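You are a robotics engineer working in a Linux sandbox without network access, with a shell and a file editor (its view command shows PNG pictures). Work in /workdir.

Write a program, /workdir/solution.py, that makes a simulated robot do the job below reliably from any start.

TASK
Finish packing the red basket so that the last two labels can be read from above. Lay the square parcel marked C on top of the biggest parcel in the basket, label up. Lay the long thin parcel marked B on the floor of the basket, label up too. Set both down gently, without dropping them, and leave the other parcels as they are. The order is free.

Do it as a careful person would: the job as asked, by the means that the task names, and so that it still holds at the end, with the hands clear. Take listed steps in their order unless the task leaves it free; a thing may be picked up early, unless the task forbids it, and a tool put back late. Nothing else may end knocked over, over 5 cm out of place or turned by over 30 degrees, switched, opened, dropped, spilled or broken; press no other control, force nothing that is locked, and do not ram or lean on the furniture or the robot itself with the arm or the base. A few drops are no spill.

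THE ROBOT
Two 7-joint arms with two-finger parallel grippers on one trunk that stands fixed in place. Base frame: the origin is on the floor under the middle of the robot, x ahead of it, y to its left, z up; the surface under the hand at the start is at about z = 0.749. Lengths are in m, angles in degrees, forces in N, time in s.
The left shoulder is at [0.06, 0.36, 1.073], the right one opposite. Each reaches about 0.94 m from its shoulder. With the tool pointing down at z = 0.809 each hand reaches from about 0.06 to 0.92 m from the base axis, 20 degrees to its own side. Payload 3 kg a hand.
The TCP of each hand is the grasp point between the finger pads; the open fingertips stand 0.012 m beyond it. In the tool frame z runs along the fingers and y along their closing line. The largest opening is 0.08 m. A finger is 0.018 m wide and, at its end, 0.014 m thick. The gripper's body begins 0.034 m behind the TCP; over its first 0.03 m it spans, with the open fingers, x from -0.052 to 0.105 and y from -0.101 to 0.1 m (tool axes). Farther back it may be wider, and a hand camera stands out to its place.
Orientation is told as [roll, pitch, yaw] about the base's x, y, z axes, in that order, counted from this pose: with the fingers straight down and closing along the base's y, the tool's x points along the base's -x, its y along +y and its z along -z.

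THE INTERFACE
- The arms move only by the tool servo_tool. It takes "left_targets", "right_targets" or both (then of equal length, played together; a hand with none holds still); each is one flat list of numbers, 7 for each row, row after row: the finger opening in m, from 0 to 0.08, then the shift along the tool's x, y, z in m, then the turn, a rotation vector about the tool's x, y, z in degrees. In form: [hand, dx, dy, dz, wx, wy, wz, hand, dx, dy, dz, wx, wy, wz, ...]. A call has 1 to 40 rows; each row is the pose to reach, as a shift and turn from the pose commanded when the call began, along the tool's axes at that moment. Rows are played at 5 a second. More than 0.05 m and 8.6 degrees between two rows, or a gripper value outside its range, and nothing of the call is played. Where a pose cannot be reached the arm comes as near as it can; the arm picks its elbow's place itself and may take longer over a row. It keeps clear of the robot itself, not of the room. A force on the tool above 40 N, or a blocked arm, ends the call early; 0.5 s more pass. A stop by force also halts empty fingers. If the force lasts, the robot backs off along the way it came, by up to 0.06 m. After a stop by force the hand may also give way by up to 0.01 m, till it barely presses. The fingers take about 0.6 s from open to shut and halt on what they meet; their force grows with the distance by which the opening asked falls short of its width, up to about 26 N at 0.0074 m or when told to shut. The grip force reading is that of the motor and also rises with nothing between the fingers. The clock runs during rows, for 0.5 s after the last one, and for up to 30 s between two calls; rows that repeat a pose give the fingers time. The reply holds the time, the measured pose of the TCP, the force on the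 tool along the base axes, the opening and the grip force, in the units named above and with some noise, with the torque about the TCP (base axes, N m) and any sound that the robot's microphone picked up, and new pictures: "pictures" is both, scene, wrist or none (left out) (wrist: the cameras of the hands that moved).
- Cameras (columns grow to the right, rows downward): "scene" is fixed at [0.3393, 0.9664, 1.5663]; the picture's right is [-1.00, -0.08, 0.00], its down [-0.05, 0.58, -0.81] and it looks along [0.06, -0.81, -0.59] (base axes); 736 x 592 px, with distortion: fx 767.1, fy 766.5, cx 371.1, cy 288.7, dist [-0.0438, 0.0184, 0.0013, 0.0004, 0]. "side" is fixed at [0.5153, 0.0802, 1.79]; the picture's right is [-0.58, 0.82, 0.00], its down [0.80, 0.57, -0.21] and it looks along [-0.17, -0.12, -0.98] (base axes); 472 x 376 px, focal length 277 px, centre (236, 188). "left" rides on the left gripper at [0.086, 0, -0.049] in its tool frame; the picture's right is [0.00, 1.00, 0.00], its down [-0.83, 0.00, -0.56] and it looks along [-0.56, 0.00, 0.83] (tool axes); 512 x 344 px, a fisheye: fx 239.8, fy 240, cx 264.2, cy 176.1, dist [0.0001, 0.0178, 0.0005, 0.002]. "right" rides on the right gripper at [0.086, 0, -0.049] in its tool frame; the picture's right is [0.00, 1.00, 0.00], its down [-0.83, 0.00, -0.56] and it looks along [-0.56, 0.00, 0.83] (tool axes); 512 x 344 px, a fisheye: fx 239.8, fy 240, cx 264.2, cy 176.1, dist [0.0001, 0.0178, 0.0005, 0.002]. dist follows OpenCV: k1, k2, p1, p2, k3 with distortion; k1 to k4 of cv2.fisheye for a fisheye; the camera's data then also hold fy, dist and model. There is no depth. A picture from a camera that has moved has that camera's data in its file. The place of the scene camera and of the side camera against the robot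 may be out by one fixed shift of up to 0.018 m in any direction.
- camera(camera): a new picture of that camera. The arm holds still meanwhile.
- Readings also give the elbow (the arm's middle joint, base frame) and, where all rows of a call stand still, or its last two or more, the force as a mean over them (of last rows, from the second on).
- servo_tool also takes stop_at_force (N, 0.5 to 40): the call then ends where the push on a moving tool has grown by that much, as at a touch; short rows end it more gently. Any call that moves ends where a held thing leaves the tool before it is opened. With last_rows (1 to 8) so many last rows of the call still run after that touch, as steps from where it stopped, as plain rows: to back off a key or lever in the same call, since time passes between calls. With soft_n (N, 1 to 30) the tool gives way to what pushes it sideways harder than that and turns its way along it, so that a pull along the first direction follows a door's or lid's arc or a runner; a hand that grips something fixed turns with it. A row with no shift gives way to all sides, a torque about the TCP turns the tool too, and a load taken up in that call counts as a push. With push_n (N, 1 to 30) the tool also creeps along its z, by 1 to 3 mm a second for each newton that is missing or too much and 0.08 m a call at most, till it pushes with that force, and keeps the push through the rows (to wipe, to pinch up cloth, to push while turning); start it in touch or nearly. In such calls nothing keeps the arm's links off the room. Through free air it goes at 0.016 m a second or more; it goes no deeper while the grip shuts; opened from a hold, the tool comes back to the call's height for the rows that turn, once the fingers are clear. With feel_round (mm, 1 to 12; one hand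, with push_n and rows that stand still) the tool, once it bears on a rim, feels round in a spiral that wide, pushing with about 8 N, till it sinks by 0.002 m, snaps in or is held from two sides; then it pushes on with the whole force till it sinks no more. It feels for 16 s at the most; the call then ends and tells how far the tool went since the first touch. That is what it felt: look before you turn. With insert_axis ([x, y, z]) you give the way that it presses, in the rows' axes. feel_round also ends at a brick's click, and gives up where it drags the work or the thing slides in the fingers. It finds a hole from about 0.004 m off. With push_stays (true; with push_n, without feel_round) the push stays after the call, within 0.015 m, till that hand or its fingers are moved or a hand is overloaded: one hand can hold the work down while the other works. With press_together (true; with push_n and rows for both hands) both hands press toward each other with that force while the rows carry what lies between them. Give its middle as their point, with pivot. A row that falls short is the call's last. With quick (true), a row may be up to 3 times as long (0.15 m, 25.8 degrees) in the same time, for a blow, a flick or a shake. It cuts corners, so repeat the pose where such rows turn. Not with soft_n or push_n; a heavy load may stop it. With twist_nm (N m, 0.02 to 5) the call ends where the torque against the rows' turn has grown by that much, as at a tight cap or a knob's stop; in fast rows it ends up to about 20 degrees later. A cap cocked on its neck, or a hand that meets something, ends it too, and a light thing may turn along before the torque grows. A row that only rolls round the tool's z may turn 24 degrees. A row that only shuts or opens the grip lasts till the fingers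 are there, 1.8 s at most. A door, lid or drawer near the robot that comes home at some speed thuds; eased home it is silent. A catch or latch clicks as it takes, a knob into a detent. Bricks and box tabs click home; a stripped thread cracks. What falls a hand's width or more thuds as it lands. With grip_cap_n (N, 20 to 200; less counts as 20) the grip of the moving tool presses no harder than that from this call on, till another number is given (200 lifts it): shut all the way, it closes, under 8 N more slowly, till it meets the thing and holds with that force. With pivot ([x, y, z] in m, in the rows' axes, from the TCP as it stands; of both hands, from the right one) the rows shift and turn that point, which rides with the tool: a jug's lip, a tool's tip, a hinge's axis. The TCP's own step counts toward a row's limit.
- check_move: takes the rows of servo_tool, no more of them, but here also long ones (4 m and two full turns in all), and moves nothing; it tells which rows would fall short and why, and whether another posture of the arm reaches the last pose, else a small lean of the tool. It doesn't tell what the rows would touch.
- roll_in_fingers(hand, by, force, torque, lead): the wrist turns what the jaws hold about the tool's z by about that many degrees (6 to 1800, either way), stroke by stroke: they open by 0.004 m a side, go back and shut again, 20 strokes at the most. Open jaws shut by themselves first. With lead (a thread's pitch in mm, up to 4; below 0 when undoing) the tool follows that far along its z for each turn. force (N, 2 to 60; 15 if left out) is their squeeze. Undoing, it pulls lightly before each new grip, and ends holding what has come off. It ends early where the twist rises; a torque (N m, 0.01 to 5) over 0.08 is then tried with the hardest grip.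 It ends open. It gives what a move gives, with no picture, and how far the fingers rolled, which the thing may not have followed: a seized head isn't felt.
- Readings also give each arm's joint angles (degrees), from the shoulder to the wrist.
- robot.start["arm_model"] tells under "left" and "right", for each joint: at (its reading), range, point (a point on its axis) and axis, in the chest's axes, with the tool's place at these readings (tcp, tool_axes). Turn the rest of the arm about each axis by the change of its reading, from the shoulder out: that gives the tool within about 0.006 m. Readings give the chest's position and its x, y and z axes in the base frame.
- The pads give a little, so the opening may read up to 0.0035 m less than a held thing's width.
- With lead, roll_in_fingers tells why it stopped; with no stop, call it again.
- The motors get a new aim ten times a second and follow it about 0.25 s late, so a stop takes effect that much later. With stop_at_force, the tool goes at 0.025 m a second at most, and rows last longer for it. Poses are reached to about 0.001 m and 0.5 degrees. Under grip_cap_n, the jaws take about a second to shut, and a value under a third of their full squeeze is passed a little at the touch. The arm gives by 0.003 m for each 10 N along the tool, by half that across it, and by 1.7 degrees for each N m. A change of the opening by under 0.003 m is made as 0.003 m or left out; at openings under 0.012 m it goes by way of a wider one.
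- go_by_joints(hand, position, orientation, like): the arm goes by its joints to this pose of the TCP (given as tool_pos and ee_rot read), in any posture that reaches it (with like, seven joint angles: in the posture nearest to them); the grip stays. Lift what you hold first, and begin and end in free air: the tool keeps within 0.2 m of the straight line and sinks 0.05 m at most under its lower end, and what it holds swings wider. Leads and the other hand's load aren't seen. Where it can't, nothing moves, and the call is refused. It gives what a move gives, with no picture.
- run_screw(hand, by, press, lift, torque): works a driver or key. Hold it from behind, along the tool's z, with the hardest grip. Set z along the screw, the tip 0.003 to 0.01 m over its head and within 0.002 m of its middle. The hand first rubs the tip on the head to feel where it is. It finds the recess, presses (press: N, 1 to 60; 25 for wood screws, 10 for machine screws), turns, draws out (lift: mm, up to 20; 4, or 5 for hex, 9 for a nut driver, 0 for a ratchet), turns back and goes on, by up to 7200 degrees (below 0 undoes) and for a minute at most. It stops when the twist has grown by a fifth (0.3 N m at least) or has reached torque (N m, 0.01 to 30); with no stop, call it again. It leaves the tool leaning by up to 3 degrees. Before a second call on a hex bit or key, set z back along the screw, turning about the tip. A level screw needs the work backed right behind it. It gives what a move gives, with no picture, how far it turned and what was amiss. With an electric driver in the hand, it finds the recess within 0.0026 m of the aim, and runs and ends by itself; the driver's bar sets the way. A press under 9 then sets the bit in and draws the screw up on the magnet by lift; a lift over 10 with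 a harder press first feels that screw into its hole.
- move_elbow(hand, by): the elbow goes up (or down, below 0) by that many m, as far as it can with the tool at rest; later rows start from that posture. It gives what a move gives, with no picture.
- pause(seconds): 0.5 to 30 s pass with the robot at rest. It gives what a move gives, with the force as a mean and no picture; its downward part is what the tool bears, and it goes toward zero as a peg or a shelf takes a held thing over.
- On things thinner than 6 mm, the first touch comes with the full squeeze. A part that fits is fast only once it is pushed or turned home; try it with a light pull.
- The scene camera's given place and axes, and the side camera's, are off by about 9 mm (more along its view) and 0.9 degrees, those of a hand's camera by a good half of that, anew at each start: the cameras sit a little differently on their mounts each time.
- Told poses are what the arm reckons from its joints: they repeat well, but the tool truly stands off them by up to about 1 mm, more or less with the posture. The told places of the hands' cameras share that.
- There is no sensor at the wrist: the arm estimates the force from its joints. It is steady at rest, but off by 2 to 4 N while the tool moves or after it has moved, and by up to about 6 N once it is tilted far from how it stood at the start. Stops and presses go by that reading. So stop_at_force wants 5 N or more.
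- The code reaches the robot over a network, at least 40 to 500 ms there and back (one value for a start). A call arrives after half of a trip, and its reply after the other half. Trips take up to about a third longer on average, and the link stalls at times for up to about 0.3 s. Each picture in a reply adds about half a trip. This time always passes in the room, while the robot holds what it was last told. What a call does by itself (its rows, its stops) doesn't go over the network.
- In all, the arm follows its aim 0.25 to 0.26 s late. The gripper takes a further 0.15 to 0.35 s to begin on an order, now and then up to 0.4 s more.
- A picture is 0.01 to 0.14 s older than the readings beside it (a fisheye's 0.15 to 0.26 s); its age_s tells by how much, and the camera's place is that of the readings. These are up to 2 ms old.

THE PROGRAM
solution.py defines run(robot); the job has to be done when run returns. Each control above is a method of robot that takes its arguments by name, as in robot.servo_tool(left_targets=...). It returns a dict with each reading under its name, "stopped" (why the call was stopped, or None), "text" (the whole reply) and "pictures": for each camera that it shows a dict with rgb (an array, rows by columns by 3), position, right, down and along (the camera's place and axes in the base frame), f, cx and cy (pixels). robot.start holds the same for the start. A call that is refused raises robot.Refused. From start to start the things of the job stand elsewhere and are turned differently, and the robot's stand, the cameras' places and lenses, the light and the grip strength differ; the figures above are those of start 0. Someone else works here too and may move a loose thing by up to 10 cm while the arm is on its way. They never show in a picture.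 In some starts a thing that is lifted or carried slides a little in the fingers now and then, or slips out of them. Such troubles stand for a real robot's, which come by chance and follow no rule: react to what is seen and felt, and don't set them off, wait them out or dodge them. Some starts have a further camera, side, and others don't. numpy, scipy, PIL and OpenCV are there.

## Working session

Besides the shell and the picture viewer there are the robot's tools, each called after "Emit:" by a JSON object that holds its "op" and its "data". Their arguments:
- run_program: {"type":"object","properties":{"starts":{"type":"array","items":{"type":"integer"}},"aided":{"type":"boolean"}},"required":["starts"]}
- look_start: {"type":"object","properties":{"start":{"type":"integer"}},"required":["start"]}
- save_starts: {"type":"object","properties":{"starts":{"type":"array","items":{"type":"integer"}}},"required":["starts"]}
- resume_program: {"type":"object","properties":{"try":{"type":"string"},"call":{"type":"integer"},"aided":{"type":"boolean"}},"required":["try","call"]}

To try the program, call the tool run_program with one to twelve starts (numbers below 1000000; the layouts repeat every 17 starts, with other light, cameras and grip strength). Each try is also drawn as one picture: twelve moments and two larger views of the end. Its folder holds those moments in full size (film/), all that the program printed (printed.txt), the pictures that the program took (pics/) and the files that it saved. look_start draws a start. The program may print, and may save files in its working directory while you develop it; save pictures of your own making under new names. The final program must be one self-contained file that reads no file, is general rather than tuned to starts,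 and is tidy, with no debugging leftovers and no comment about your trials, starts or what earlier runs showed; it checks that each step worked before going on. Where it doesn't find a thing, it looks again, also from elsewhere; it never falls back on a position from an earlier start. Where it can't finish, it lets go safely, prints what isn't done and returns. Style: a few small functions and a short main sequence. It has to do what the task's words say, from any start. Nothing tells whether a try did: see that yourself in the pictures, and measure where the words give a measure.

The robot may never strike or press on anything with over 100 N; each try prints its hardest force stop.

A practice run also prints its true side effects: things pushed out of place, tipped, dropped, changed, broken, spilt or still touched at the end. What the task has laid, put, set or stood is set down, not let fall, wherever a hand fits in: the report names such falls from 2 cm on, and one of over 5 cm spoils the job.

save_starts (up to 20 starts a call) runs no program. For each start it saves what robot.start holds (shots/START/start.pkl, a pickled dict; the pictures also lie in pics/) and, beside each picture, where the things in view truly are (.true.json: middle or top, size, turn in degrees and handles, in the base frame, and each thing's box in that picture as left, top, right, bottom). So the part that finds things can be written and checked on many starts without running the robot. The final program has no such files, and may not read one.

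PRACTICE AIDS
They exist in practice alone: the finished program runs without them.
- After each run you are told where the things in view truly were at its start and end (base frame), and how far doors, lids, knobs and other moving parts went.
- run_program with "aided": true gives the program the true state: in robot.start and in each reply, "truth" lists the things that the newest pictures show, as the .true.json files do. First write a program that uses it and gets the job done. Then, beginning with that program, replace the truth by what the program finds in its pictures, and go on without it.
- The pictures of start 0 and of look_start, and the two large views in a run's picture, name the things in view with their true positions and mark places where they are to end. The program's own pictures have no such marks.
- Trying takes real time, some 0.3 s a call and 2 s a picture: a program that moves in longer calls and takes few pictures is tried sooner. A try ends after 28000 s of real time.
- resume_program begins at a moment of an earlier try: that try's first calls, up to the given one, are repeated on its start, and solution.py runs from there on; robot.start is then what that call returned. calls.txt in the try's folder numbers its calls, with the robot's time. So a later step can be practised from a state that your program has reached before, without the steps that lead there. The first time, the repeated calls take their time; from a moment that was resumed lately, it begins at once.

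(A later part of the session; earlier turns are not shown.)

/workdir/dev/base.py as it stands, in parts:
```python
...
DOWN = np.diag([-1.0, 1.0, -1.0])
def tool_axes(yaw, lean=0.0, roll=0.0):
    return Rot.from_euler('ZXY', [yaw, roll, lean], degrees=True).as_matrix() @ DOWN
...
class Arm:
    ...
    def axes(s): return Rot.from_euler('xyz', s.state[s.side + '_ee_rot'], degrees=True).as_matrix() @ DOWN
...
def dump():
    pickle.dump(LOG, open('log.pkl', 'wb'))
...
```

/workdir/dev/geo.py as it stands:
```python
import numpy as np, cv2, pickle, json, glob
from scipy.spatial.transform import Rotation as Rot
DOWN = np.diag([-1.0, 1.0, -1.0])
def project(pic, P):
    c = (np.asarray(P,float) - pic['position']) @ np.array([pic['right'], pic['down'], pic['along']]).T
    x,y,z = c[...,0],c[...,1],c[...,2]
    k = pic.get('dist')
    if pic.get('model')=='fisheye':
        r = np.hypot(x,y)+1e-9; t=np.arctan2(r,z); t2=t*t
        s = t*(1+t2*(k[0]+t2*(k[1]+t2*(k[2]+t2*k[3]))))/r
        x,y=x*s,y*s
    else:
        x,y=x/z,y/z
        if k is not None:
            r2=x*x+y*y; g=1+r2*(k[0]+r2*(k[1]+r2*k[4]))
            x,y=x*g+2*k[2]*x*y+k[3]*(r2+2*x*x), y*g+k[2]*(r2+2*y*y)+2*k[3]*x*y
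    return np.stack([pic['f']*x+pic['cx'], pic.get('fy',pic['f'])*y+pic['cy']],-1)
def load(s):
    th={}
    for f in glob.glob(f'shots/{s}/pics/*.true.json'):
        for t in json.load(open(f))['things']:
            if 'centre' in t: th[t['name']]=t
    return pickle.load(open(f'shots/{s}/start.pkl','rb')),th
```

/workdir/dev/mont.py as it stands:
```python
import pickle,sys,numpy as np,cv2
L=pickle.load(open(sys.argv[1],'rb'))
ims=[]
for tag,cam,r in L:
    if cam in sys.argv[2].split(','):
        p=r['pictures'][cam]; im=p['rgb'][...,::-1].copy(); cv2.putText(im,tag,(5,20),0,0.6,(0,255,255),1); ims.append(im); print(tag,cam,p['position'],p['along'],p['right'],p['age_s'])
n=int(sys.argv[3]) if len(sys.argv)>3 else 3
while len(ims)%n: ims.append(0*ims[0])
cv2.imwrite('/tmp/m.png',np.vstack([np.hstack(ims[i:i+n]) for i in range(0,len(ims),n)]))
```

```bash
cd /workdir; python3 dev/mont.py runs/003_start5/log.pkl left,right 4 >/dev/null; python3 -c "
import cv2; im=cv2.imread('/tmp/m.png'); cv2.imwrite('/tmp/m.png',cv2.resize(im,None,fx=.8,fy=.8,interpolation=cv2.INTER_AREA))"
cat > dev/ba.py <<'E'
import sys; sys.path.insert(0,'dev')
from geo import *
from scipy.optimize import least_squares
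def rays(p,uv):
    x=(uv[:,0]-p['cx'])/p['f']; y=(uv[:,1]-p['cy'])/p['fy']; r=np.hypot(x,y)+1e-9; k=p['dist']; t=r.copy()
    for _ in range(20):
        t2=t*t; t=r/(1+t2*(k[0]+t2*(k[1]+t2*(k[2]+t2*k[3]))))
    return np.c_[np.sin(t)*x/r,np.sin(t)*y/r,np.cos(t)]
def fix(p,m):
    R=np.array([p['right'],p['down'],p['along']]).T
    R2=R@Rot.from_rotvec(m[3:6]).as_matrix()
    return dict(p,position=p['position']+R@m[:3],right=R2[:,0],down=R2[:,1],along=R2[:,2])
def calib(pics,verbose=True):
    sift=cv2.SIFT_create(contrastThreshold=0.015,enable_precise_upscale=True)
    F=[]
    for p in pics:
        g=cv2.cvtColor(p['rgb'],cv2.COLOR_RGB2GRAY); g=cv2.normalize(g,None,0,255,cv2.NORM_MINMAX)
        k,d=sift.detectAndCompute(g,None); uv=np.array([x.pt for x in k]); F.append((uv,rays(p,uv),d))
    M=[]
    for i in range(len(pics)):
        for j in range(i):
            mm=[a for a,b in cv2.BFMatcher().knnMatch(F[i][2],F[j][2],k=2) if a.distance<0.75*b.distance]
            a=np.array([m.queryIdx for m in mm]); b=np.array([m.trainIdx for m in mm])
            ok=np.linalg.norm(F[i][0][a]-F[j][0][b],axis=1)>3
            if np.linalg.norm(pics[i]['position']-pics[j]['position'])>0.02: M.append([i,j,F[i][1][a[ok]],F[j][1][b[ok]]])
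    def res(m):
        P=[fix(p,m) for p in pics]; out=[];Z=[]
        for i,j,a,b in M:
            A=a@np.array([P[i][k] for k in('right','down','along')]); B=b@np.array([P[j][k] for k in('right','down','along')])
            t=P[j]['position']-P[i]['position']; n=np.cross(A,B); n2=(n*n).sum(1)
            da=(np.cross(t,B)*n).sum(1)/n2; db=(np.cross(t,A)*n).sum(1)/n2
            out.append(n@t/np.sqrt(n2)/np.hypot(da,db)*240); Z.append(P[i]['position'][2]+da*A[:,2])
        return np.concatenate(out),np.concatenate(Z)
    m=np.zeros(6)
    for th in (8,3,1.5,1.0):
        r,z=res(m); ok=(abs(r)<th)&(z>0.72)&(z<0.89)
        s=least_squares(lambda m:res(m)[0][ok],m,loss='cauchy',f_scale=th/4,x_scale=0.01); m=s.x
    sd=np.sqrt(np.diag(np.linalg.inv(s.jac.T@s.jac)))*0.3
    if verbose: print(ok.sum(),np.std(s.fun).round(2),(m[:3]*1000).round(1),np.degrees(m[3:]).round(2),'sd',(sd[:3]*1000).round(2),np.degrees(sd[3:]).round(2))
    return m
def pads(pics):
    g=np.max([cv2.GaussianBlur(p['rgb'].max(2).astype(np.float32),(0,0),1) for p in pics],0)
    return g
if __name__=='__main__':
    out={};ims=[]
    for s in (0,5,6,13):
        L=pickle.load(open(f'runs/003_start{s}/log.pkl','rb'))
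        for c in ('left','right'):
            pics=[r['pictures'][c] for t,cc,r in L if cc==c]
            print(s,c,end=' '); out[s,c]=calib(pics); ims.append(np.clip(pads(pics)[190:]*1.5,0,255))
    pickle.dump(out,open('dev/mounts.pkl','wb'))
    cv2.imwrite('/tmp/m2.png',np.vstack([np.hstack(ims[i:i+2]) for i in range(0,8,2)]))
E
python3 dev/ba.py
```

```text
0 left 1098 0.33 [-2.3  5.1 -8.2] [-0.09 -0.42 -0.21] sd [0.24 0.28 0.36] [0.03 0.04 0.03]
0 right 1302 0.31 [-2.8 -4.2 -1.2] [-0.34 -0.04 -0.11] sd [0.19 0.34 0.35] [0.02 0.03 0.03]
5 left 500 0.46 [-0.2  2.5  5.6] [ 0.15  0.31 -0.1 ] sd [0.32 0.55 0.72] [0.06 0.05 0.05]
5 right 636 0.41 [ 1.9 -0.1 -1.8] [-0.48 -0.08 -0.08] sd [0.31 0.41 0.54] [0.05 0.05 0.05]
6 left 824 0.34 [6.5 2.8 3. ] [ 0.39 -0.04 -0.27] sd [0.2  0.35 0.4 ] [0.04 0.03 0.04]
6 right 941 0.34 [-0.6  7.2 -8.5] [-0.76 -0.05 -0.99] sd [0.24 0.45 0.44] [0.04 0.04 0.05]
13 left 1041 0.27 [ -1.7   1.3 -10.3] [-0.08 -0.27 -0.1 ] sd [0.21 0.29 0.34] [0.04 0.03 0.03]
13 right 923 0.31 [-2.3  2.1  0.5] [-0.1   0.65  0.02] sd [0.21 0.32 0.41] [0.03 0.03 0.03][ WARN:0@14.784] global loadsave.cpp:1063 imwrite_ Unsupported depth image for selected encoder is fallbacked to CV_8U.
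```

View /tmp/m.png

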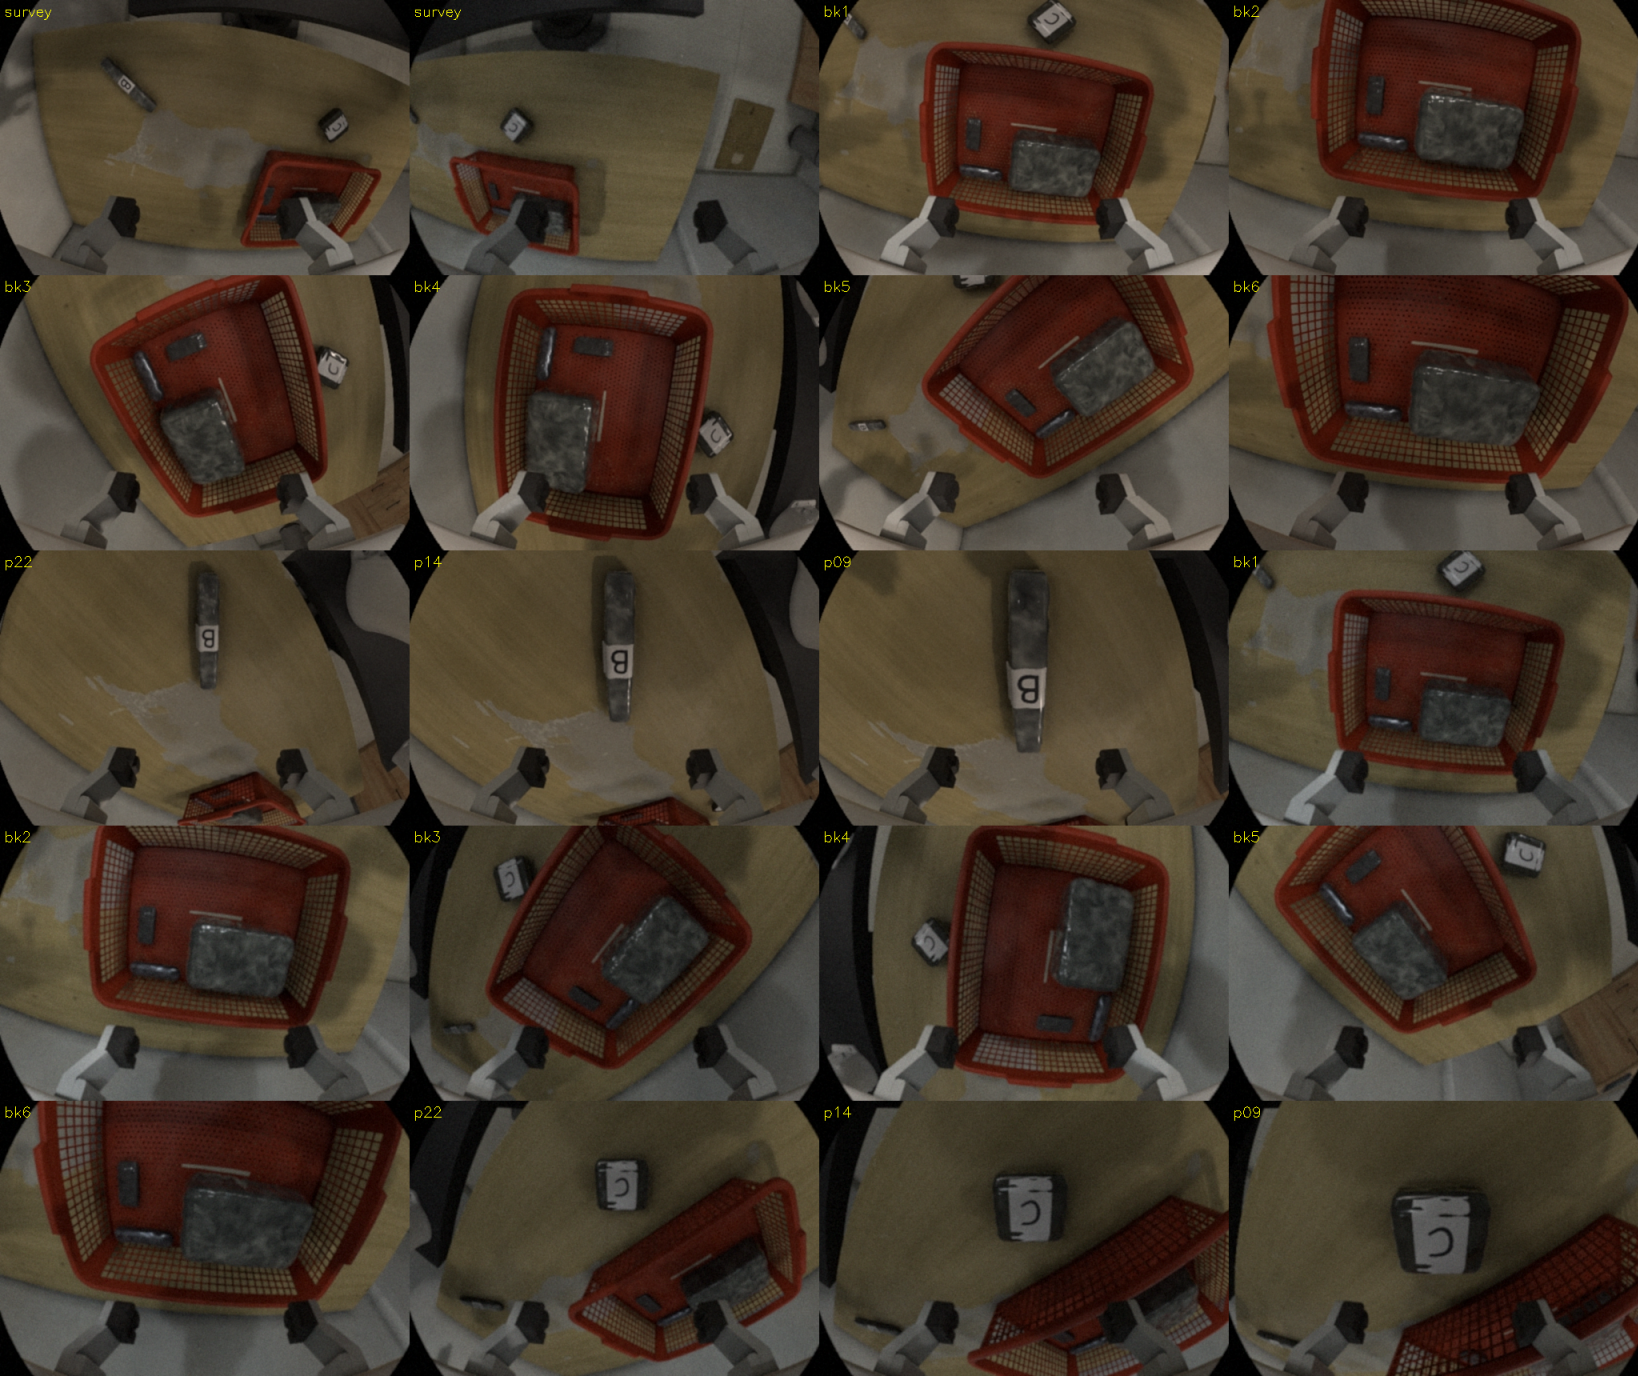

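View /tmp/m2.png

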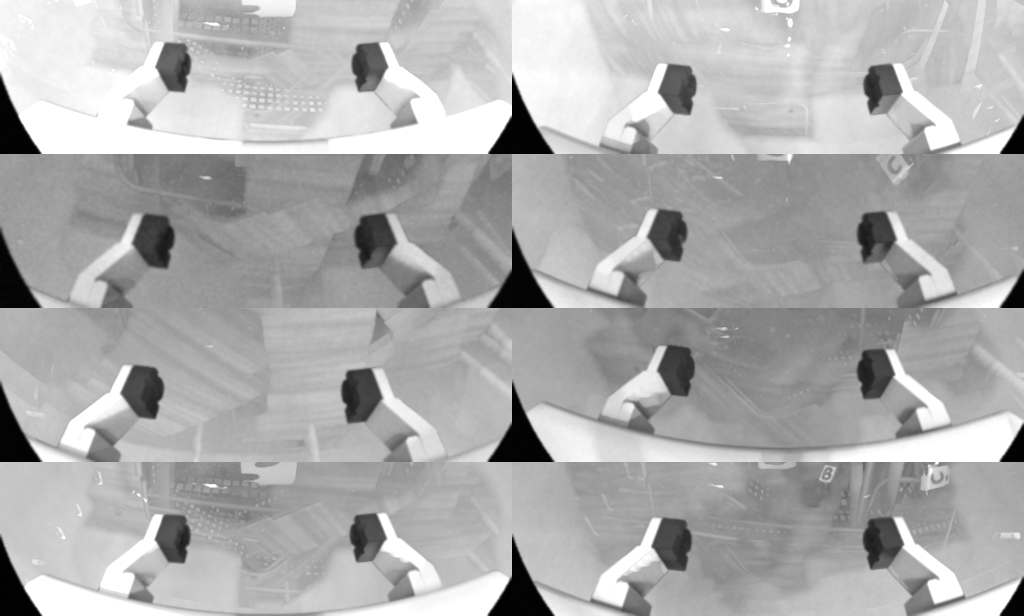

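```bash
cd /workdir; cat > /tmp/a.py <<'E'
import sys; sys.path.insert(0,'dev')
from ba import *
from scipy import ndimage as ndi
MM=pickle.load(open('dev/mounts.pkl','rb'))
def pad_pixels(pics):
    g=np.max([cv2.GaussianBlur(p['rgb'].max(2).astype(np.float32),(0,0),1) for p in pics],0)
    out=[]
    for u0 in (162,368):
        w=g[215:325,u0-50:u0+50]; sm=cv2.blur(w,(21,21)); r,c=np.unravel_index(sm.argmin(),sm.shape)
        m=ndi.binary_opening(w<0.5*(sm.min()+np.median(w)),iterations=3); lab,_=ndi.label(m)
        y,x=ndi.center_of_mass(lab==lab[r,c]); out.append((x+u0-50,y+215,(lab==lab[r,c]).sum()))
    return np.array(out)
D=[]
for (s,c),m in MM.items():
    L=pickle.load(open(f'runs/003_start{s}/log.pkl','rb'))
    pics=[r['pictures'][c] for t,cc,r in L if cc==c]
    px=pad_pixels(pics); px2=pad_pixels(pics[:4])
    print(s,c,px.round(1).tolist(),(px2-px).round(1).tolist())
    p=dict(pics[0],position=np.array([0.0858,0,-0.0487]),right=np.array([0,1.,0]),down=np.array([-0.8269,0,-0.5624]),along=np.array([-0.5624,0,0.8269]))
    D.append((s,c,fix(p,m),px[:,:2]))
    offs=[]
    for t,cc,r in L:
        if cc==c:
            d=r['state'];q=r['pictures'][c];R=Rot.from_euler('xyz',d[c+'_ee_rot'],degrees=True).as_matrix()@DOWN; offs.append(R.T@(q['position']-d[c+'_tool_pos']))
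    print((np.array(offs)*1000).round(1).tolist())
for side in ('left','right'):
    f=lambda x:np.concatenate([(project(p,[[x[0],x[3]-x[1],x[2]],[x[0],x[3]+x[1],x[2]]])-px).ravel() for s,c,p,px in D if c==side])
    r=least_squares(f,[0,0.045,0,0]); print(side,r.x.round(4)); print(r.fun.reshape(-1,4).round(1))
E
python3 /tmp/a.py
```

```text
0 left [[174.2, 256.0, 1311.0], [368.1, 255.9, 1301.0]] [[-0.0, -0.1, 5.0], [0.4, 0.4, 18.0]]
[[85.6, -0.3, -48.6], [85.8, -0.1, -48.8], [85.9, -0.5, -49.1], [86.1, -0.1, -48.5], [86.1, -0.1, -48.9], [86.1, -0.1, -49.0], [86.0, -0.4, -48.8], [85.5, -0.2, -48.9], [86.0, 0.2, -48.9], [85.9, 0.0, -48.9]]
0 right [[166.4, 278.4, 1413.0], [369.0, 275.3, 1223.0]] [[-0.1, 0.3, -14.0], [-0.1, 1.4, 149.0]]
[[87.0, 1.0, -49.5], [87.4, 0.3, -49.4], [87.2, 0.8, -49.3], [87.5, 1.1, -49.4], [87.0, 1.5, -48.6], [86.9, 0.8, -49.2], [87.1, 1.0, -49.5], [86.9, 1.1, -49.2], [86.9, 0.9, -49.5], [87.1, 0.9, -49.5]]
5 left [[154.7, 276.0, 1610.0], [373.4, 274.9, 1571.0]] [[0.2, -0.1, -9.0], [0.9, 1.2, 115.0]]
[[85.9, -0.1, -48.7], [85.9, -0.1, -49.1], [85.7, 0.1, -48.5], [85.7, -0.0, -48.8], [85.9, -0.0, -48.5], [85.7, -0.0, -48.8], [85.9, -0.1, -48.9], [85.5, 0.0, -48.4], [85.7, -0.1, -48.8], [85.6, -0.1, -48.6]]
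5 right [[156.4, 270.1, 1437.0], [362.9, 270.6, 1340.0]] [[0.1, 0.3, 0.0], [-0.1, -0.8, -22.0]]
[[86.9, 1.2, -49.1], [87.3, 1.0, -48.9], [87.1, 1.0, -49.1], [86.8, 1.2, -49.3], [87.0, 0.6, -49.3], [87.3, 0.6, -49.4], [87.0, 0.7, -49.6], [86.7, 1.4, -49.8], [87.1, 1.1, -49.1], [87.0, 1.1, -49.0]]
6 left [[143.6, 272.7, 1610.0], [359.9, 276.6, 1628.0]] [[0.2, 0.1, -25.0], [0.0, 0.0, -3.0]]
[[85.6, -0.1, -48.8], [85.7, 0.3, -48.6], [86.0, -0.2, -48.8], [85.6, -0.0, -48.5], [85.8, -0.1, -48.8], [86.0, -0.4, -49.0], [86.0, -0.1, -48.8], [85.7, -0.0, -48.6], [86.1, 0.3, -48.3], [85.9, 0.1, -48.6]]
6 right [[165.3, 251.2, 1368.0], [361.9, 254.7, 1367.0]] [[-0.1, 0.0, 20.0], [-0.1, -0.3, 14.0]]
[[86.8, 1.1, -49.0], [87.3, 0.8, -49.4], [87.1, 0.6, -49.5], [87.1, 1.5, -49.5], [87.4, 1.0, -49.0], [87.1, 0.9, -48.7], [87.4, 1.1, -49.5], [87.6, 1.6, -49.4], [87.1, 0.8, -49.7], [87.0, 0.9, -48.9]]
13 left [[173.7, 265.5, 1280.0], [366.2, 264.5, 1274.0]] [[-0.0, -0.1, -3.0], [0.1, 0.0, 5.0]]
[[85.1, -0.1, -48.8], [85.8, 0.3, -48.8], [85.9, 0.0, -48.9], [85.6, -0.2, -48.0], [86.1, -0.1, -48.9], [86.0, -0.1, -48.9], [85.5, -0.2, -48.8], [85.6, 0.0, -48.7], [86.2, -0.2, -48.4], [86.0, -0.2, -48.6]]
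13 right [[161.1, 271.2, 1519.0], [369.3, 269.4, 1476.0]] [[0.0, 0.1, -20.0], [-0.1, -0.7, -26.0]]
[[87.4, 0.8, -49.2], [86.9, 0.9, -49.1], [87.1, 0.8, -49.5], [87.2, 1.0, -49.3], [87.1, 1.3, -49.2], [87.2, 0.7, -49.1], [87.6, 1.1, -49.2], [86.8, 1.1, -49.3], [87.4, 1.0, -49.1], [87.4, 0.8, -49.0]]
left [0.0025 0.0431 0.0005 0.0006]
[[-0.3  1.9  1.2  1.8]
 [-0.3 -0.2  1.4  0.6]
 [ 0.1 -1.3 -1.4 -1. ]
 [ 0.8 -1.2 -1.1 -0.6]]
right [-0.0227  0.0564  0.017  -0.0005]
[[-0.3 -0.3  0.8  2.2]
 [ 2.  -0.5 -0.2  0.1]
 [-0.8  0.1  0.2  0.1]
 [-0.7 -1.2 -0.4 -0.5]]
```

```bash
cd /workdir; cat > /tmp/a.py <<'E'
import sys; sys.path.insert(0,'dev')
from ba import *
MM=pickle.load(open('dev/mounts.pkl','rb'))
def get(s,c,tag):
    L=pickle.load(open(f'runs/003_start{s}/log.pkl','rb'))
    return fix([r['pictures'][c] for t,cc,r in L if cc==c and t==tag][0],MM[s,c]),L[-1][2]
def ortho(p,t,z,hx,hy,res,grid):
    a=np.radians(t['yaw']); X,Y=np.meshgrid(np.arange(-hx,hx,res),np.arange(-hy,hy,res))
    P=np.stack([t['centre'][0]+X*np.cos(a)-Y*np.sin(a),t['centre'][1]+X*np.sin(a)+Y*np.cos(a),X*0+t['foot_top_z'][0]+z],-1)
    im=cv2.remap(p['rgb'][...,::-1],project(p,P).astype(np.float32),None,cv2.INTER_CUBIC); im=np.clip(im*1.3,0,255).astype(np.uint8)
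    for x in np.arange(-30,31)*grid:
        for y in np.arange(-30,31)*grid:
            big=abs(x/grid%5)<1e-6 and abs(y/grid%5)<1e-6
            cv2.circle(im,(round((x+hx)/res),round((y+hy)/res)),2 if big else 0,(0,255,0),-1)
    return im
p,K=get(13,'left','bk2'); b=K['red basket']
p2,_=get(13,'right','bk4')
r1=np.hstack([ortho(p,b,0.004,.21,.17,.0005,.01),ortho(p,b,0.108,.21,.17,.0005,.01)])
r2=np.hstack([ortho(p2,b,0.004,.21,.17,.0005,.01),ortho(p2,b,0.108,.21,.17,.0005,.01)])
cv2.imwrite('/tmp/m.png',np.vstack([r1,r2]))
A=[];B=[]
for s in (0,5,6,13):
    p,K=get(s,'left','p09'); A.append(ortho(p,K['square parcel'],0.032,.05,.05,.00025,.005))
    p,K=get(s,'right','p14'); B.append(ortho(p,K['thin stick parcel'],0.024,.1,.025,.00025,.005))
cv2.imwrite('/tmp/m2.png',np.vstack([np.hstack(A),np.hstack(B[:2]),np.hstack(B[2:])]))
E
python3 /tmp/a.py
```

```text
(no output)
```

View /tmp/m.png

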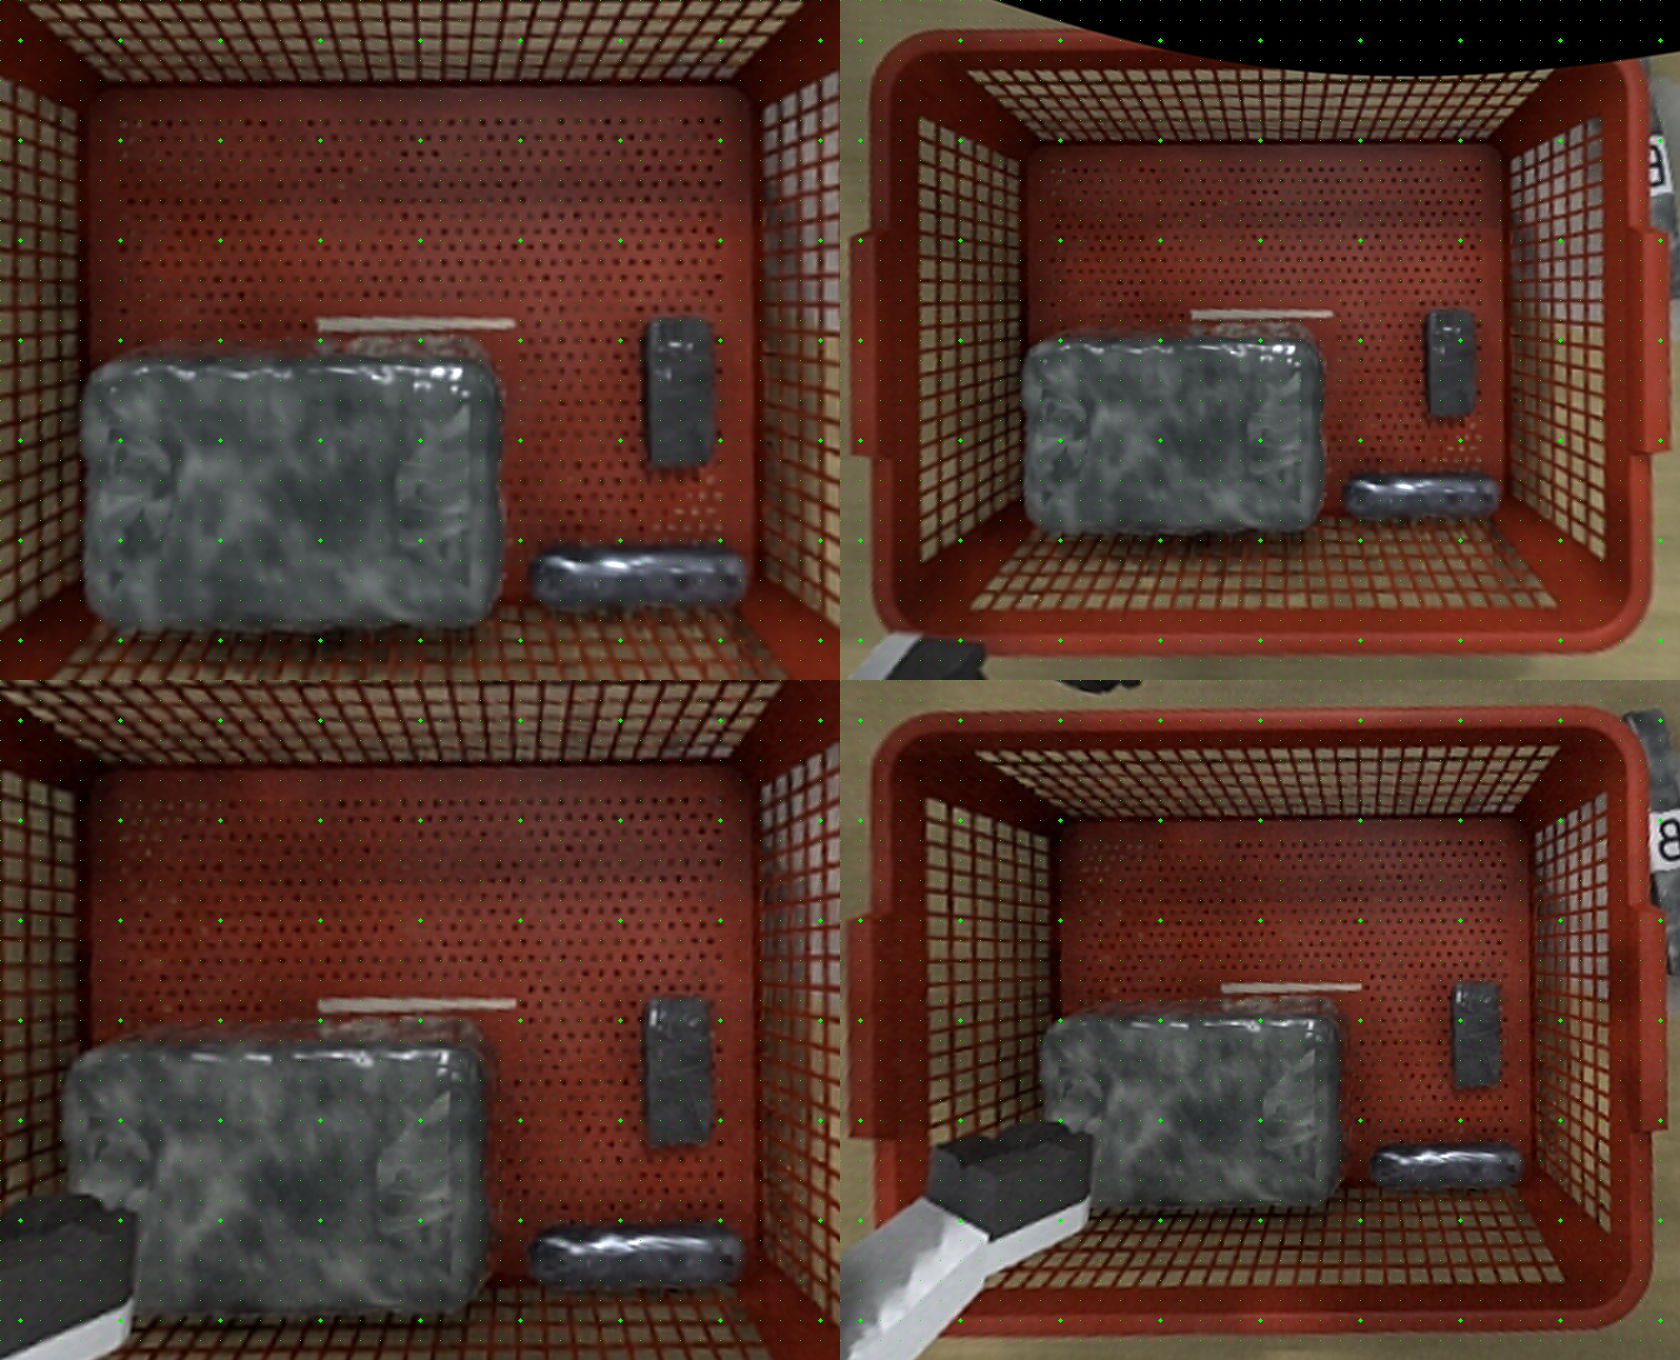

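View /tmp/m2.png

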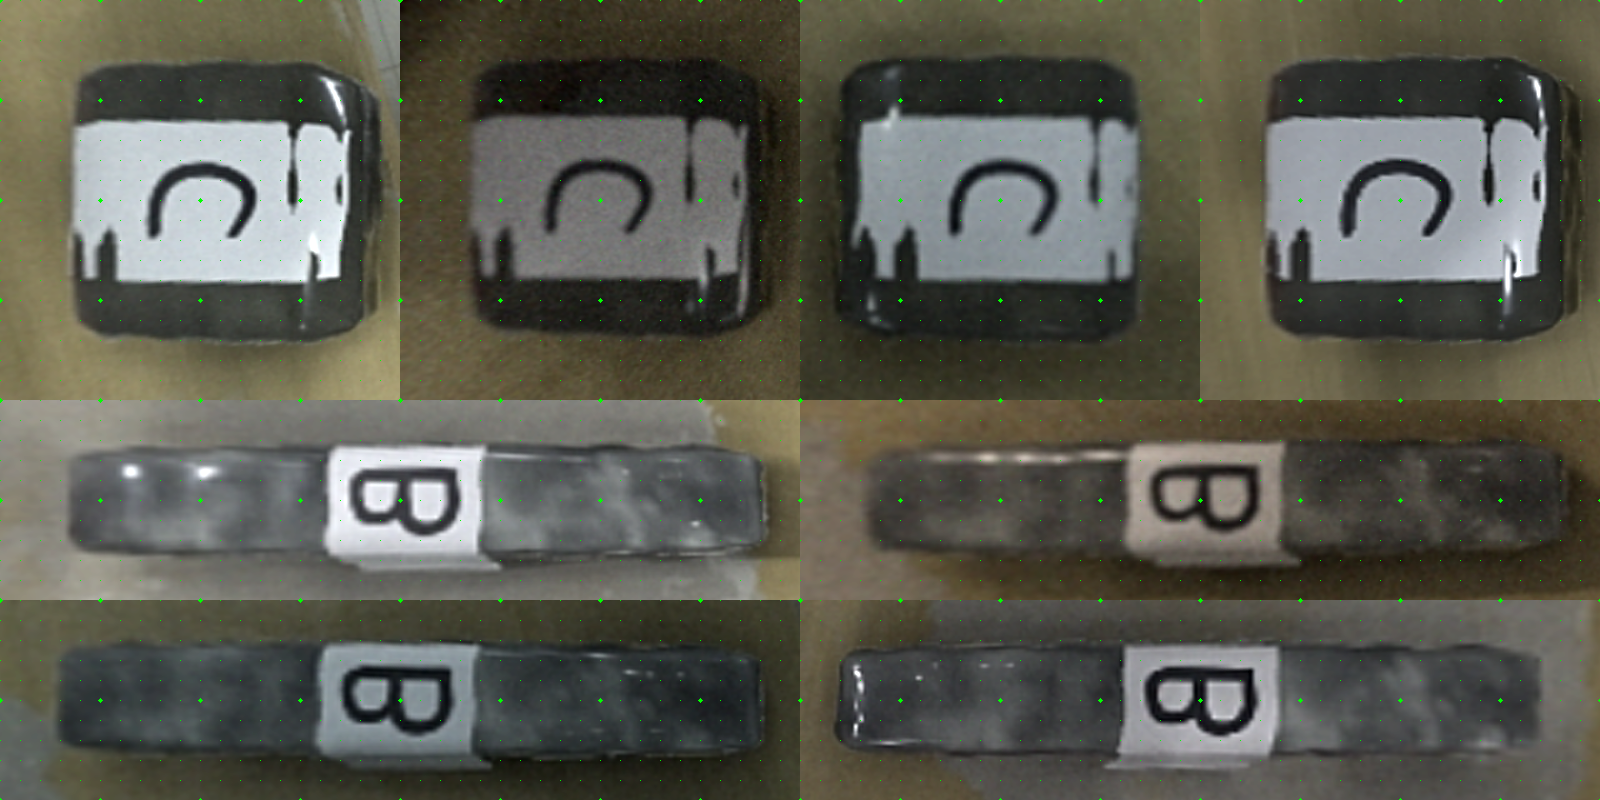

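```bash
cd /workdir; cat > dev/place.py <<'E'
import numpy as np, sys
from scipy.spatial.transform import Rotation as Rot
from scipy.optimize import differential_evolution
DOWN=np.diag([-1.,1,-1])
def box(x0,x1,y0,y1,z0,z1,st=0.006):
    g=[np.linspace(a,b,max(2,int(np.ceil((b-a)/st))+1)) for a,b in((x0,x1),(y0,y1),(z0,z1))]
    P=np.stack(np.meshgrid(*g),-1).reshape(-1,3); e=sum((P[:,i]==g[i][0])|(P[:,i]==g[i][-1]) for i in range(3))
    return P[e>=2]
body=box(-1,1,-0.102,0.102,-0.11,-0.034,1)
body=box(-.02,.02,-0.102,0.102,-0.11,-0.034); body[:,0]*=np.interp(-body[:,2],[.034,.1],[0.95,1.4])
op=0.029+0.008
HAND=np.vstack([body,box(-.052,-.028,-.021,.021,-.09,-.046),box(.075,.112,-.014,.014,-.078,-.04),box(-.044,.044,-.044,.09,-.15,-.105,.02)])
FING=np.vstack([box(-.01,.01,-op/2-.015,op/2+.015,-.01,.012),box(-.0105,.0105,-op/2-.026,op/2+.026,-.034,-.025)])
B=box(-.0915,.0915,-.0145,.0145,-.012,.012)
OBST=[((0.06,0.053),(0.063,0.095),0.064),((0.024,-0.125),(0.0365,0.0165),0.014),((0.112,-0.104),(0.0145,0.0535),0.022)]
def clear(P,each=False):
    z=np.minimum(P[...,2],.116)
    w=np.minimum(0.124+z*0.175-abs(P[...,0]),0.164+z*0.175-abs(P[...,1]))
    d=[np.maximum(w,P[...,2]-.116)]
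    for c,h,t in OBST:
        q=np.concatenate([abs(P[...,:2]-c)-h,P[...,2:]-t],-1)
        d.append(np.linalg.norm(np.maximum(q,0),axis=-1)+np.minimum(q.max(-1),0))
    return np.array([x.min() for x in d]) if each else min(x.min() for x in d)
def pts(x,gh):
    u,v,yaw,s,lean,roll=x
    Rb=Rot.from_euler('ZX',[yaw,roll],degrees=True).as_matrix()
    Pb=B@Rb.T; c=np.array([u,v,-Pb[:,2].min()])
    Rt=Rb@Rot.from_euler('Y',lean,degrees=True).as_matrix()@DOWN
    t=c+Rb@[s,0,gh-0.012]
    return Pb+c,HAND@Rt.T+t,FING@Rt.T+t
if __name__=='__main__':
  for gh,S,Ln,Ro in [(0.016,0,0,0),(0.016,0.03,0,0),(0.016,0.07,0,0),(0.016,0.03,30,0),(0.016,0.07,30,0),(0.016,0.03,0,8),(0.016,0.0,30,8),(0.016,0.04,30,8),(0.022,0.04,30,8),(0.02,0.04,30,15)]:
    for yr in ((-45,45),(45,135),(135,225),(225,315)):
        r=differential_evolution(lambda x:-clear(np.vstack(pts(x,gh))),[(-.1,.03),(-.1,.1),yr,(-S,S),(-Ln,Ln),(-Ro,Ro)],seed=1,popsize=12,maxiter=70,polish=False)
        print(gh,S,Ln,Ro,'clear %.1f'%(-r.fun*1000),r.x.round(3).tolist(),flush=True)
E
time python3 dev/place.py
```

```text
0.016 0 0 0 clear 0.9 [-0.02, -0.069, 5.221, 0.0, 0.0, 0.0]
0.016 0 0 0 clear 1.0 [-0.029, -0.06, 86.63, 0.0, 0.0, 0.0]
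0.016 0 0 0 clear 5.4 [-0.027, -0.065, 181.473, 0.0, 0.0, 0.0]
0.016 0 0 0 clear 2.9 [-0.027, -0.062, 266.404, 0.0, 0.0, 0.0]
0.016 0.03 0 0 clear 0.9 [-0.003, -0.067, 5.212, -0.017, 0.0, 0.0]
0.016 0.03 0 0 clear 1.0 [-0.028, -0.049, 86.657, -0.011, 0.0, 0.0]
0.016 0.03 0 0 clear 10.1 [-0.021, -0.064, 170.338, 0.03, 0.0, 0.0]
0.016 0.03 0 0 clear 2.8 [-0.026, -0.038, 266.712, 0.024, 0.0, 0.0]
0.016 0.07 0 0 clear 0.9 [0.001, -0.067, 5.218, -0.021, 0.0, 0.0]
0.016 0.07 0 0 clear 1.0 [-0.028, -0.058, 85.852, -0.003, 0.0, 0.0]
0.016 0.07 0 0 clear 12.3 [-0.008, -0.068, 169.198, 0.06, 0.0, 0.0]
0.016 0.07 0 0 clear 7.8 [-0.028, -0.01, 275.497, 0.07, 0.0, 0.0]
0.016 0.03 30 0 clear 2.9 [-0.029, -0.066, 0.269, -0.018, 20.827, 0.0]
0.016 0.03 30 0 clear 2.5 [-0.028, -0.05, 88.307, -0.022, 11.415, 0.0]
0.016 0.03 30 0 clear 11.8 [-0.02, -0.065, 168.344, 0.03, 11.382, 0.0]
0.016 0.03 30 0 clear 3.1 [-0.027, -0.055, 266.536, 0.016, -12.722, 0.0]
0.016 0.07 30 0 clear 2.9 [-0.024, -0.066, -0.631, -0.032, 26.453, 0.0]
0.016 0.07 30 0 clear 2.4 [-0.028, -0.062, 88.215, -0.01, 11.355, 0.0]
0.016 0.07 30 0 clear 12.3 [-0.014, -0.067, 169.196, 0.063, -8.526, 0.0]
0.016 0.07 30 0 clear 10.4 [-0.035, -0.009, 280.562, 0.069, 21.427, 0.0]
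0.016 0.03 0 8 clear 1.0 [-0.0, -0.072, 6.172, -0.019, 0.0, -5.378]
0.016 0.03 0 8 clear 1.4 [-0.036, -0.049, 84.522, -0.01, 0.0, 7.898]
0.016 0.03 0 8 clear 11.7 [-0.02, -0.07, 173.566, 0.03, 0.0, 7.874]
0.016 0.03 0 8 clear 7.4 [-0.032, -0.063, 269.693, 0.01, 0.0, -7.999]
0.016 0.0 30 8 clear 2.9 [-0.03, -0.064, 1.218, 0.0, 8.958, 4.562]
0.016 0.0 30 8 clear 2.4 [-0.03, -0.07, 87.78, 0.0, 9.062, 1.8]
0.016 0.0 30 8 clear 8.5 [-0.024, -0.066, 179.994, 0.0, 12.682, 5.047]
0.016 0.0 30 8 clear 7.1 [-0.03, -0.061, 267.504, 0.0, 12.565, -7.979]
0.016 0.04 30 8 clear 2.9 [-0.027, -0.062, -3.226, -0.026, 24.762, 4.598]
0.016 0.04 30 8 clear 2.4 [-0.032, -0.066, 87.077, -0.007, 11.59, 3.894]
0.016 0.04 30 8 clear 13.8 [-0.018, -0.07, 173.896, 0.033, 16.176, 7.934]
0.016 0.04 30 8 clear 7.4 [-0.032, -0.056, 269.504, 0.022, -2.007, -7.987]
0.022 0.04 30 8 clear 3.9 [-0.024, -0.061, -1.952, -0.015, 16.847, 6.489]
0.022 0.04 30 8 clear 3.2 [-0.03, -0.038, 88.369, -0.037, 12.986, 2.525]
0.022 0.04 30 8 clear 14.3 [-0.017, -0.071, 175.019, 0.038, 13.067, 7.976]
0.022 0.04 30 8 clear 8.3 [-0.033, -0.062, 269.566, 0.014, -1.929, -7.998]
0.02 0.04 30 15 clear 3.8 [-0.023, -0.06, -4.285, -0.026, 22.982, 6.93]
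0.02 0.04 30 15 clear 3.0 [-0.037, -0.054, 86.359, -0.022, 14.53, 8.627]
0.02 0.04 30 15 clear 15.2 [-0.015, -0.074, 178.1, 0.029, 18.576, 14.685]
0.02 0.04 30 15 clear 11.6 [-0.035, -0.06, 268.249, 0.013, 15.097, -14.975]
real	0m38.119s
user	0m38.050s
sys	0m0.057s
```

```bash
cd /workdir; cat > dev/e3.py <<'E'
def run(robot):
    L, R = Arm(robot, 'left'), Arm(robot, 'right')
    def rows(A,poses):
        out=[]
        for p in poses:
            out+=[0.08,*(A.axes.T@(np.array(p[:3])-A.pos)),*Rot.from_matrix(A.axes.T@tool_axes(p[3],p[4])).as_rotvec(degrees=True)]
        return [float(v) for v in out]
    def chk(A,poses):
        try:
            r=robot.check_move(**{A.side+'_targets':rows(A,poses)}); print({k:v for k,v in r.items() if k!='truth'})
        except robot.Refused as e: print('refused',e)
    chk(R,[(0.5,-0.3,1.0,60,0),(0.5,-0.3,1.0,120,0),(0.5,-0.3,1.0,170,0),(0.5,-0.3,1.0,200,0)])
    chk(R,[(0.5,-0.3,1.0,60,0),(0.5,-0.3,1.0,120,0),(0.5,-0.3,1.0,170,0),(0.5,-0.3,1.0,200,0),(0.5,-0.3,1.0,260,0),(0.5,-0.3,1.0,300,0)])
    chk(L,[(0.316,0.335,1.0,49,0),(0.316,0.335,0.9,49,0),(0.316,0.335,0.77,49,0)])
    chk(L,[(0.316,0.335,1.0,49,20),(0.316,0.335,0.9,49,20),(0.316,0.335,0.77,49,20)])
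    chk(L,[(0.28,0.335,1.0,90,40),(0.28,0.335,0.9,90,40),(0.28,0.335,0.77,90,40)])
    try:
        r=robot.servo_tool(right_targets=rows(R,[(*R.pos,y,0) for y in range(8,209,8)])); print(r['text'], list(r), r['truth'])
    except robot.Refused as e: print('refused',e)
    r=robot.go_by_joints(hand='right',position=[0.36,-0.42,1.12],orientation=[0,0,0],like=[0,-40,0,140,0,80,0]); print(r['text'])
E
cat dev/base.py dev/e3.py > solution.py
```

```text
(no output)
```

Emit:
{"op": "run_program", "data": {"starts": [17], "aided": true}}

```text
start 17: the program ran to its end; ended at 13 s after 7 calls; force stops 0; side effects: none; picture: runs/004_start17/film.png
truly, at the start (base frame, m): square parcel middle [0.303, 0.067, 0.764], turned -167.0 degrees; big parcel middle [0.748, 0.141, 0.784], turned -96.0 degrees; thin stick parcel middle [0.517, -0.316, 0.76], turned -100.0 degrees; red basket top [0.683, 0.093, 0.752], turned -95.0 degrees; red basket middle [0.683, 0.093, 0.808], turned -95.0 degrees; tiny parcel middle [0.696, -0.034, 0.759], turned -6.0 degrees; short roll parcel middle [0.785, -0.021, 0.763], turned -96.0 degrees
truly, at the end (base frame, m): square parcel middle [0.303, 0.067, 0.764], turned -167.0 degrees; big parcel middle [0.748, 0.141, 0.784], turned -96.0 degrees; thin stick parcel middle [0.517, -0.316, 0.76], turned -100.0 degrees; red basket top [0.683, 0.093, 0.752], turned -95.0 degrees; red basket middle [0.683, 0.093, 0.808], turned -95.0 degrees; tiny parcel middle [0.696, -0.034, 0.759], turned -6.0 degrees
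st_force: [0.4, -0.4, 1.1]
right_wrist_torque: [-0.02, 0.16, -0.02]
right_grip_width: 0.08
right_finger_force: 0.0
right_joint angles: [6.3, -0.2, 4.4, 121.2, 0.1, 59.2, -197.7]
right_elbow: [0.1401, -0.3449, 1.3889]
right joints allow a turn about the tool's z of: [310.0, -10.0]
chest position: [0.0001, 0.0002, 1.0732]
chest axes: [[1.0, 0.0, 0.0], [0.0, 1.0, 0.0], [0.0, 0.0, 1.0]] ['stopped', 'text', 'time_s', 'left_tool_pos', 'left_ee_rot', 'left_wrist_force', 'left_wrist_torque', 'left_grip_width', 'left_finger_force', 'left_joint angles', 'left_elbow', 'right_tool_pos', 'right_ee_rot', 'right_wrist_force', 'right_wrist_torque', 'right_grip_width', 'right_finger_force', 'right_joint angles', 'right_elbow', "right joints allow a turn about the tool's z of", 'chest position', 'chest axes', 'truth', 'pictures'] [{'name': 'square parcel', 'centre': [0.303, 0.067, 0.764], 'size': [0.077, 0.073, 0.032], 'yaw': -167.0, 'tilt': 0, 'foot_top_z': [0.748, 0.78]}, {'name': 'big parcel', 'centre': [0.748, 0.141, 0.784], 'size': [0.19, 0.126, 0.064], 'yaw': -96.0, 'tilt': 180, 'foot_top_z': [0.752, 0.816]}, {'name': 'thin stick parcel', 'centre': [0.517, -0.316, 0.76], 'size': [0.183, 0.029, 0.024], 'yaw': -100.0, 'tilt': 0, 'foot_top_z': [0.748, 0.772]}, {'name': 'red basket', 'top': [0.683, 0.093, 0.752], 'size': [0.32, 0.244], 'yaw': -95.0}, {'name': 'red basket', 'centre': [0.683, 0.093, 0.808], 'size': [0.394, 0.314, 0.12], 'yaw': -95.0, 'tilt': 0, 'foot_top_z': [0.748, 0.868]}, {'name': 'tiny parcel', 'centre': [0.696, -0.034, 0.759], 'size': [0.073, 0.033, 0.014], 'yaw': -6.0, 'tilt': 180, 'foot_top_z': [0.752, 0.766]}, {'name': 'short roll parcel', 'centre': [0.785, -0.021, 0.763], 'size': [0.107, 0.029, 0.022], 'yaw': -96.0, 'tilt': 180, 'foot_top_z': [0.752, 0.774]}]
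time_s: 12.4
left_tool_pos: [0.5602, 0.2537, 1.0751]
left_ee_rot: [-0.1, 0.1, 0.0]
left_wrist_force: [0.0, 1.1, -0.3]
left_wrist_torque: [-0.1, 0.09, -0.02]
left_grip_width: 0.08
left_finger_force: 0.0
left_joint angles: [5.9, -6.3, 5.9, 125.2, 0.8, 61.1, 11.4]
left_elbow: [0.106, 0.3471, 1.396]
right_tool_pos: [0.3598, -0.4198, 1.1201]
right_ee_rot: [-0.1, -0.1, 0.0]
right_wrist_force: [1.6, -0.5, 1.5]
right_wrist_torque: [0.19, 0.33, 0.05]
right_grip_width: 0.08
right_finger_force: 0.0
right_joint angles: [-8.5, -47.1, -2.2, 152.4, -1.8, 74.6, -9.5]
right_elbow: [-0.1139, -0.337, 1.3489]
chest position: [0.0001, 0.0002, 1.0732]
chest axes: [[1.0, 0.0, 0.0], [0.0, 1.0, 0.0], [0.0, 0.0, 1.0]]
```

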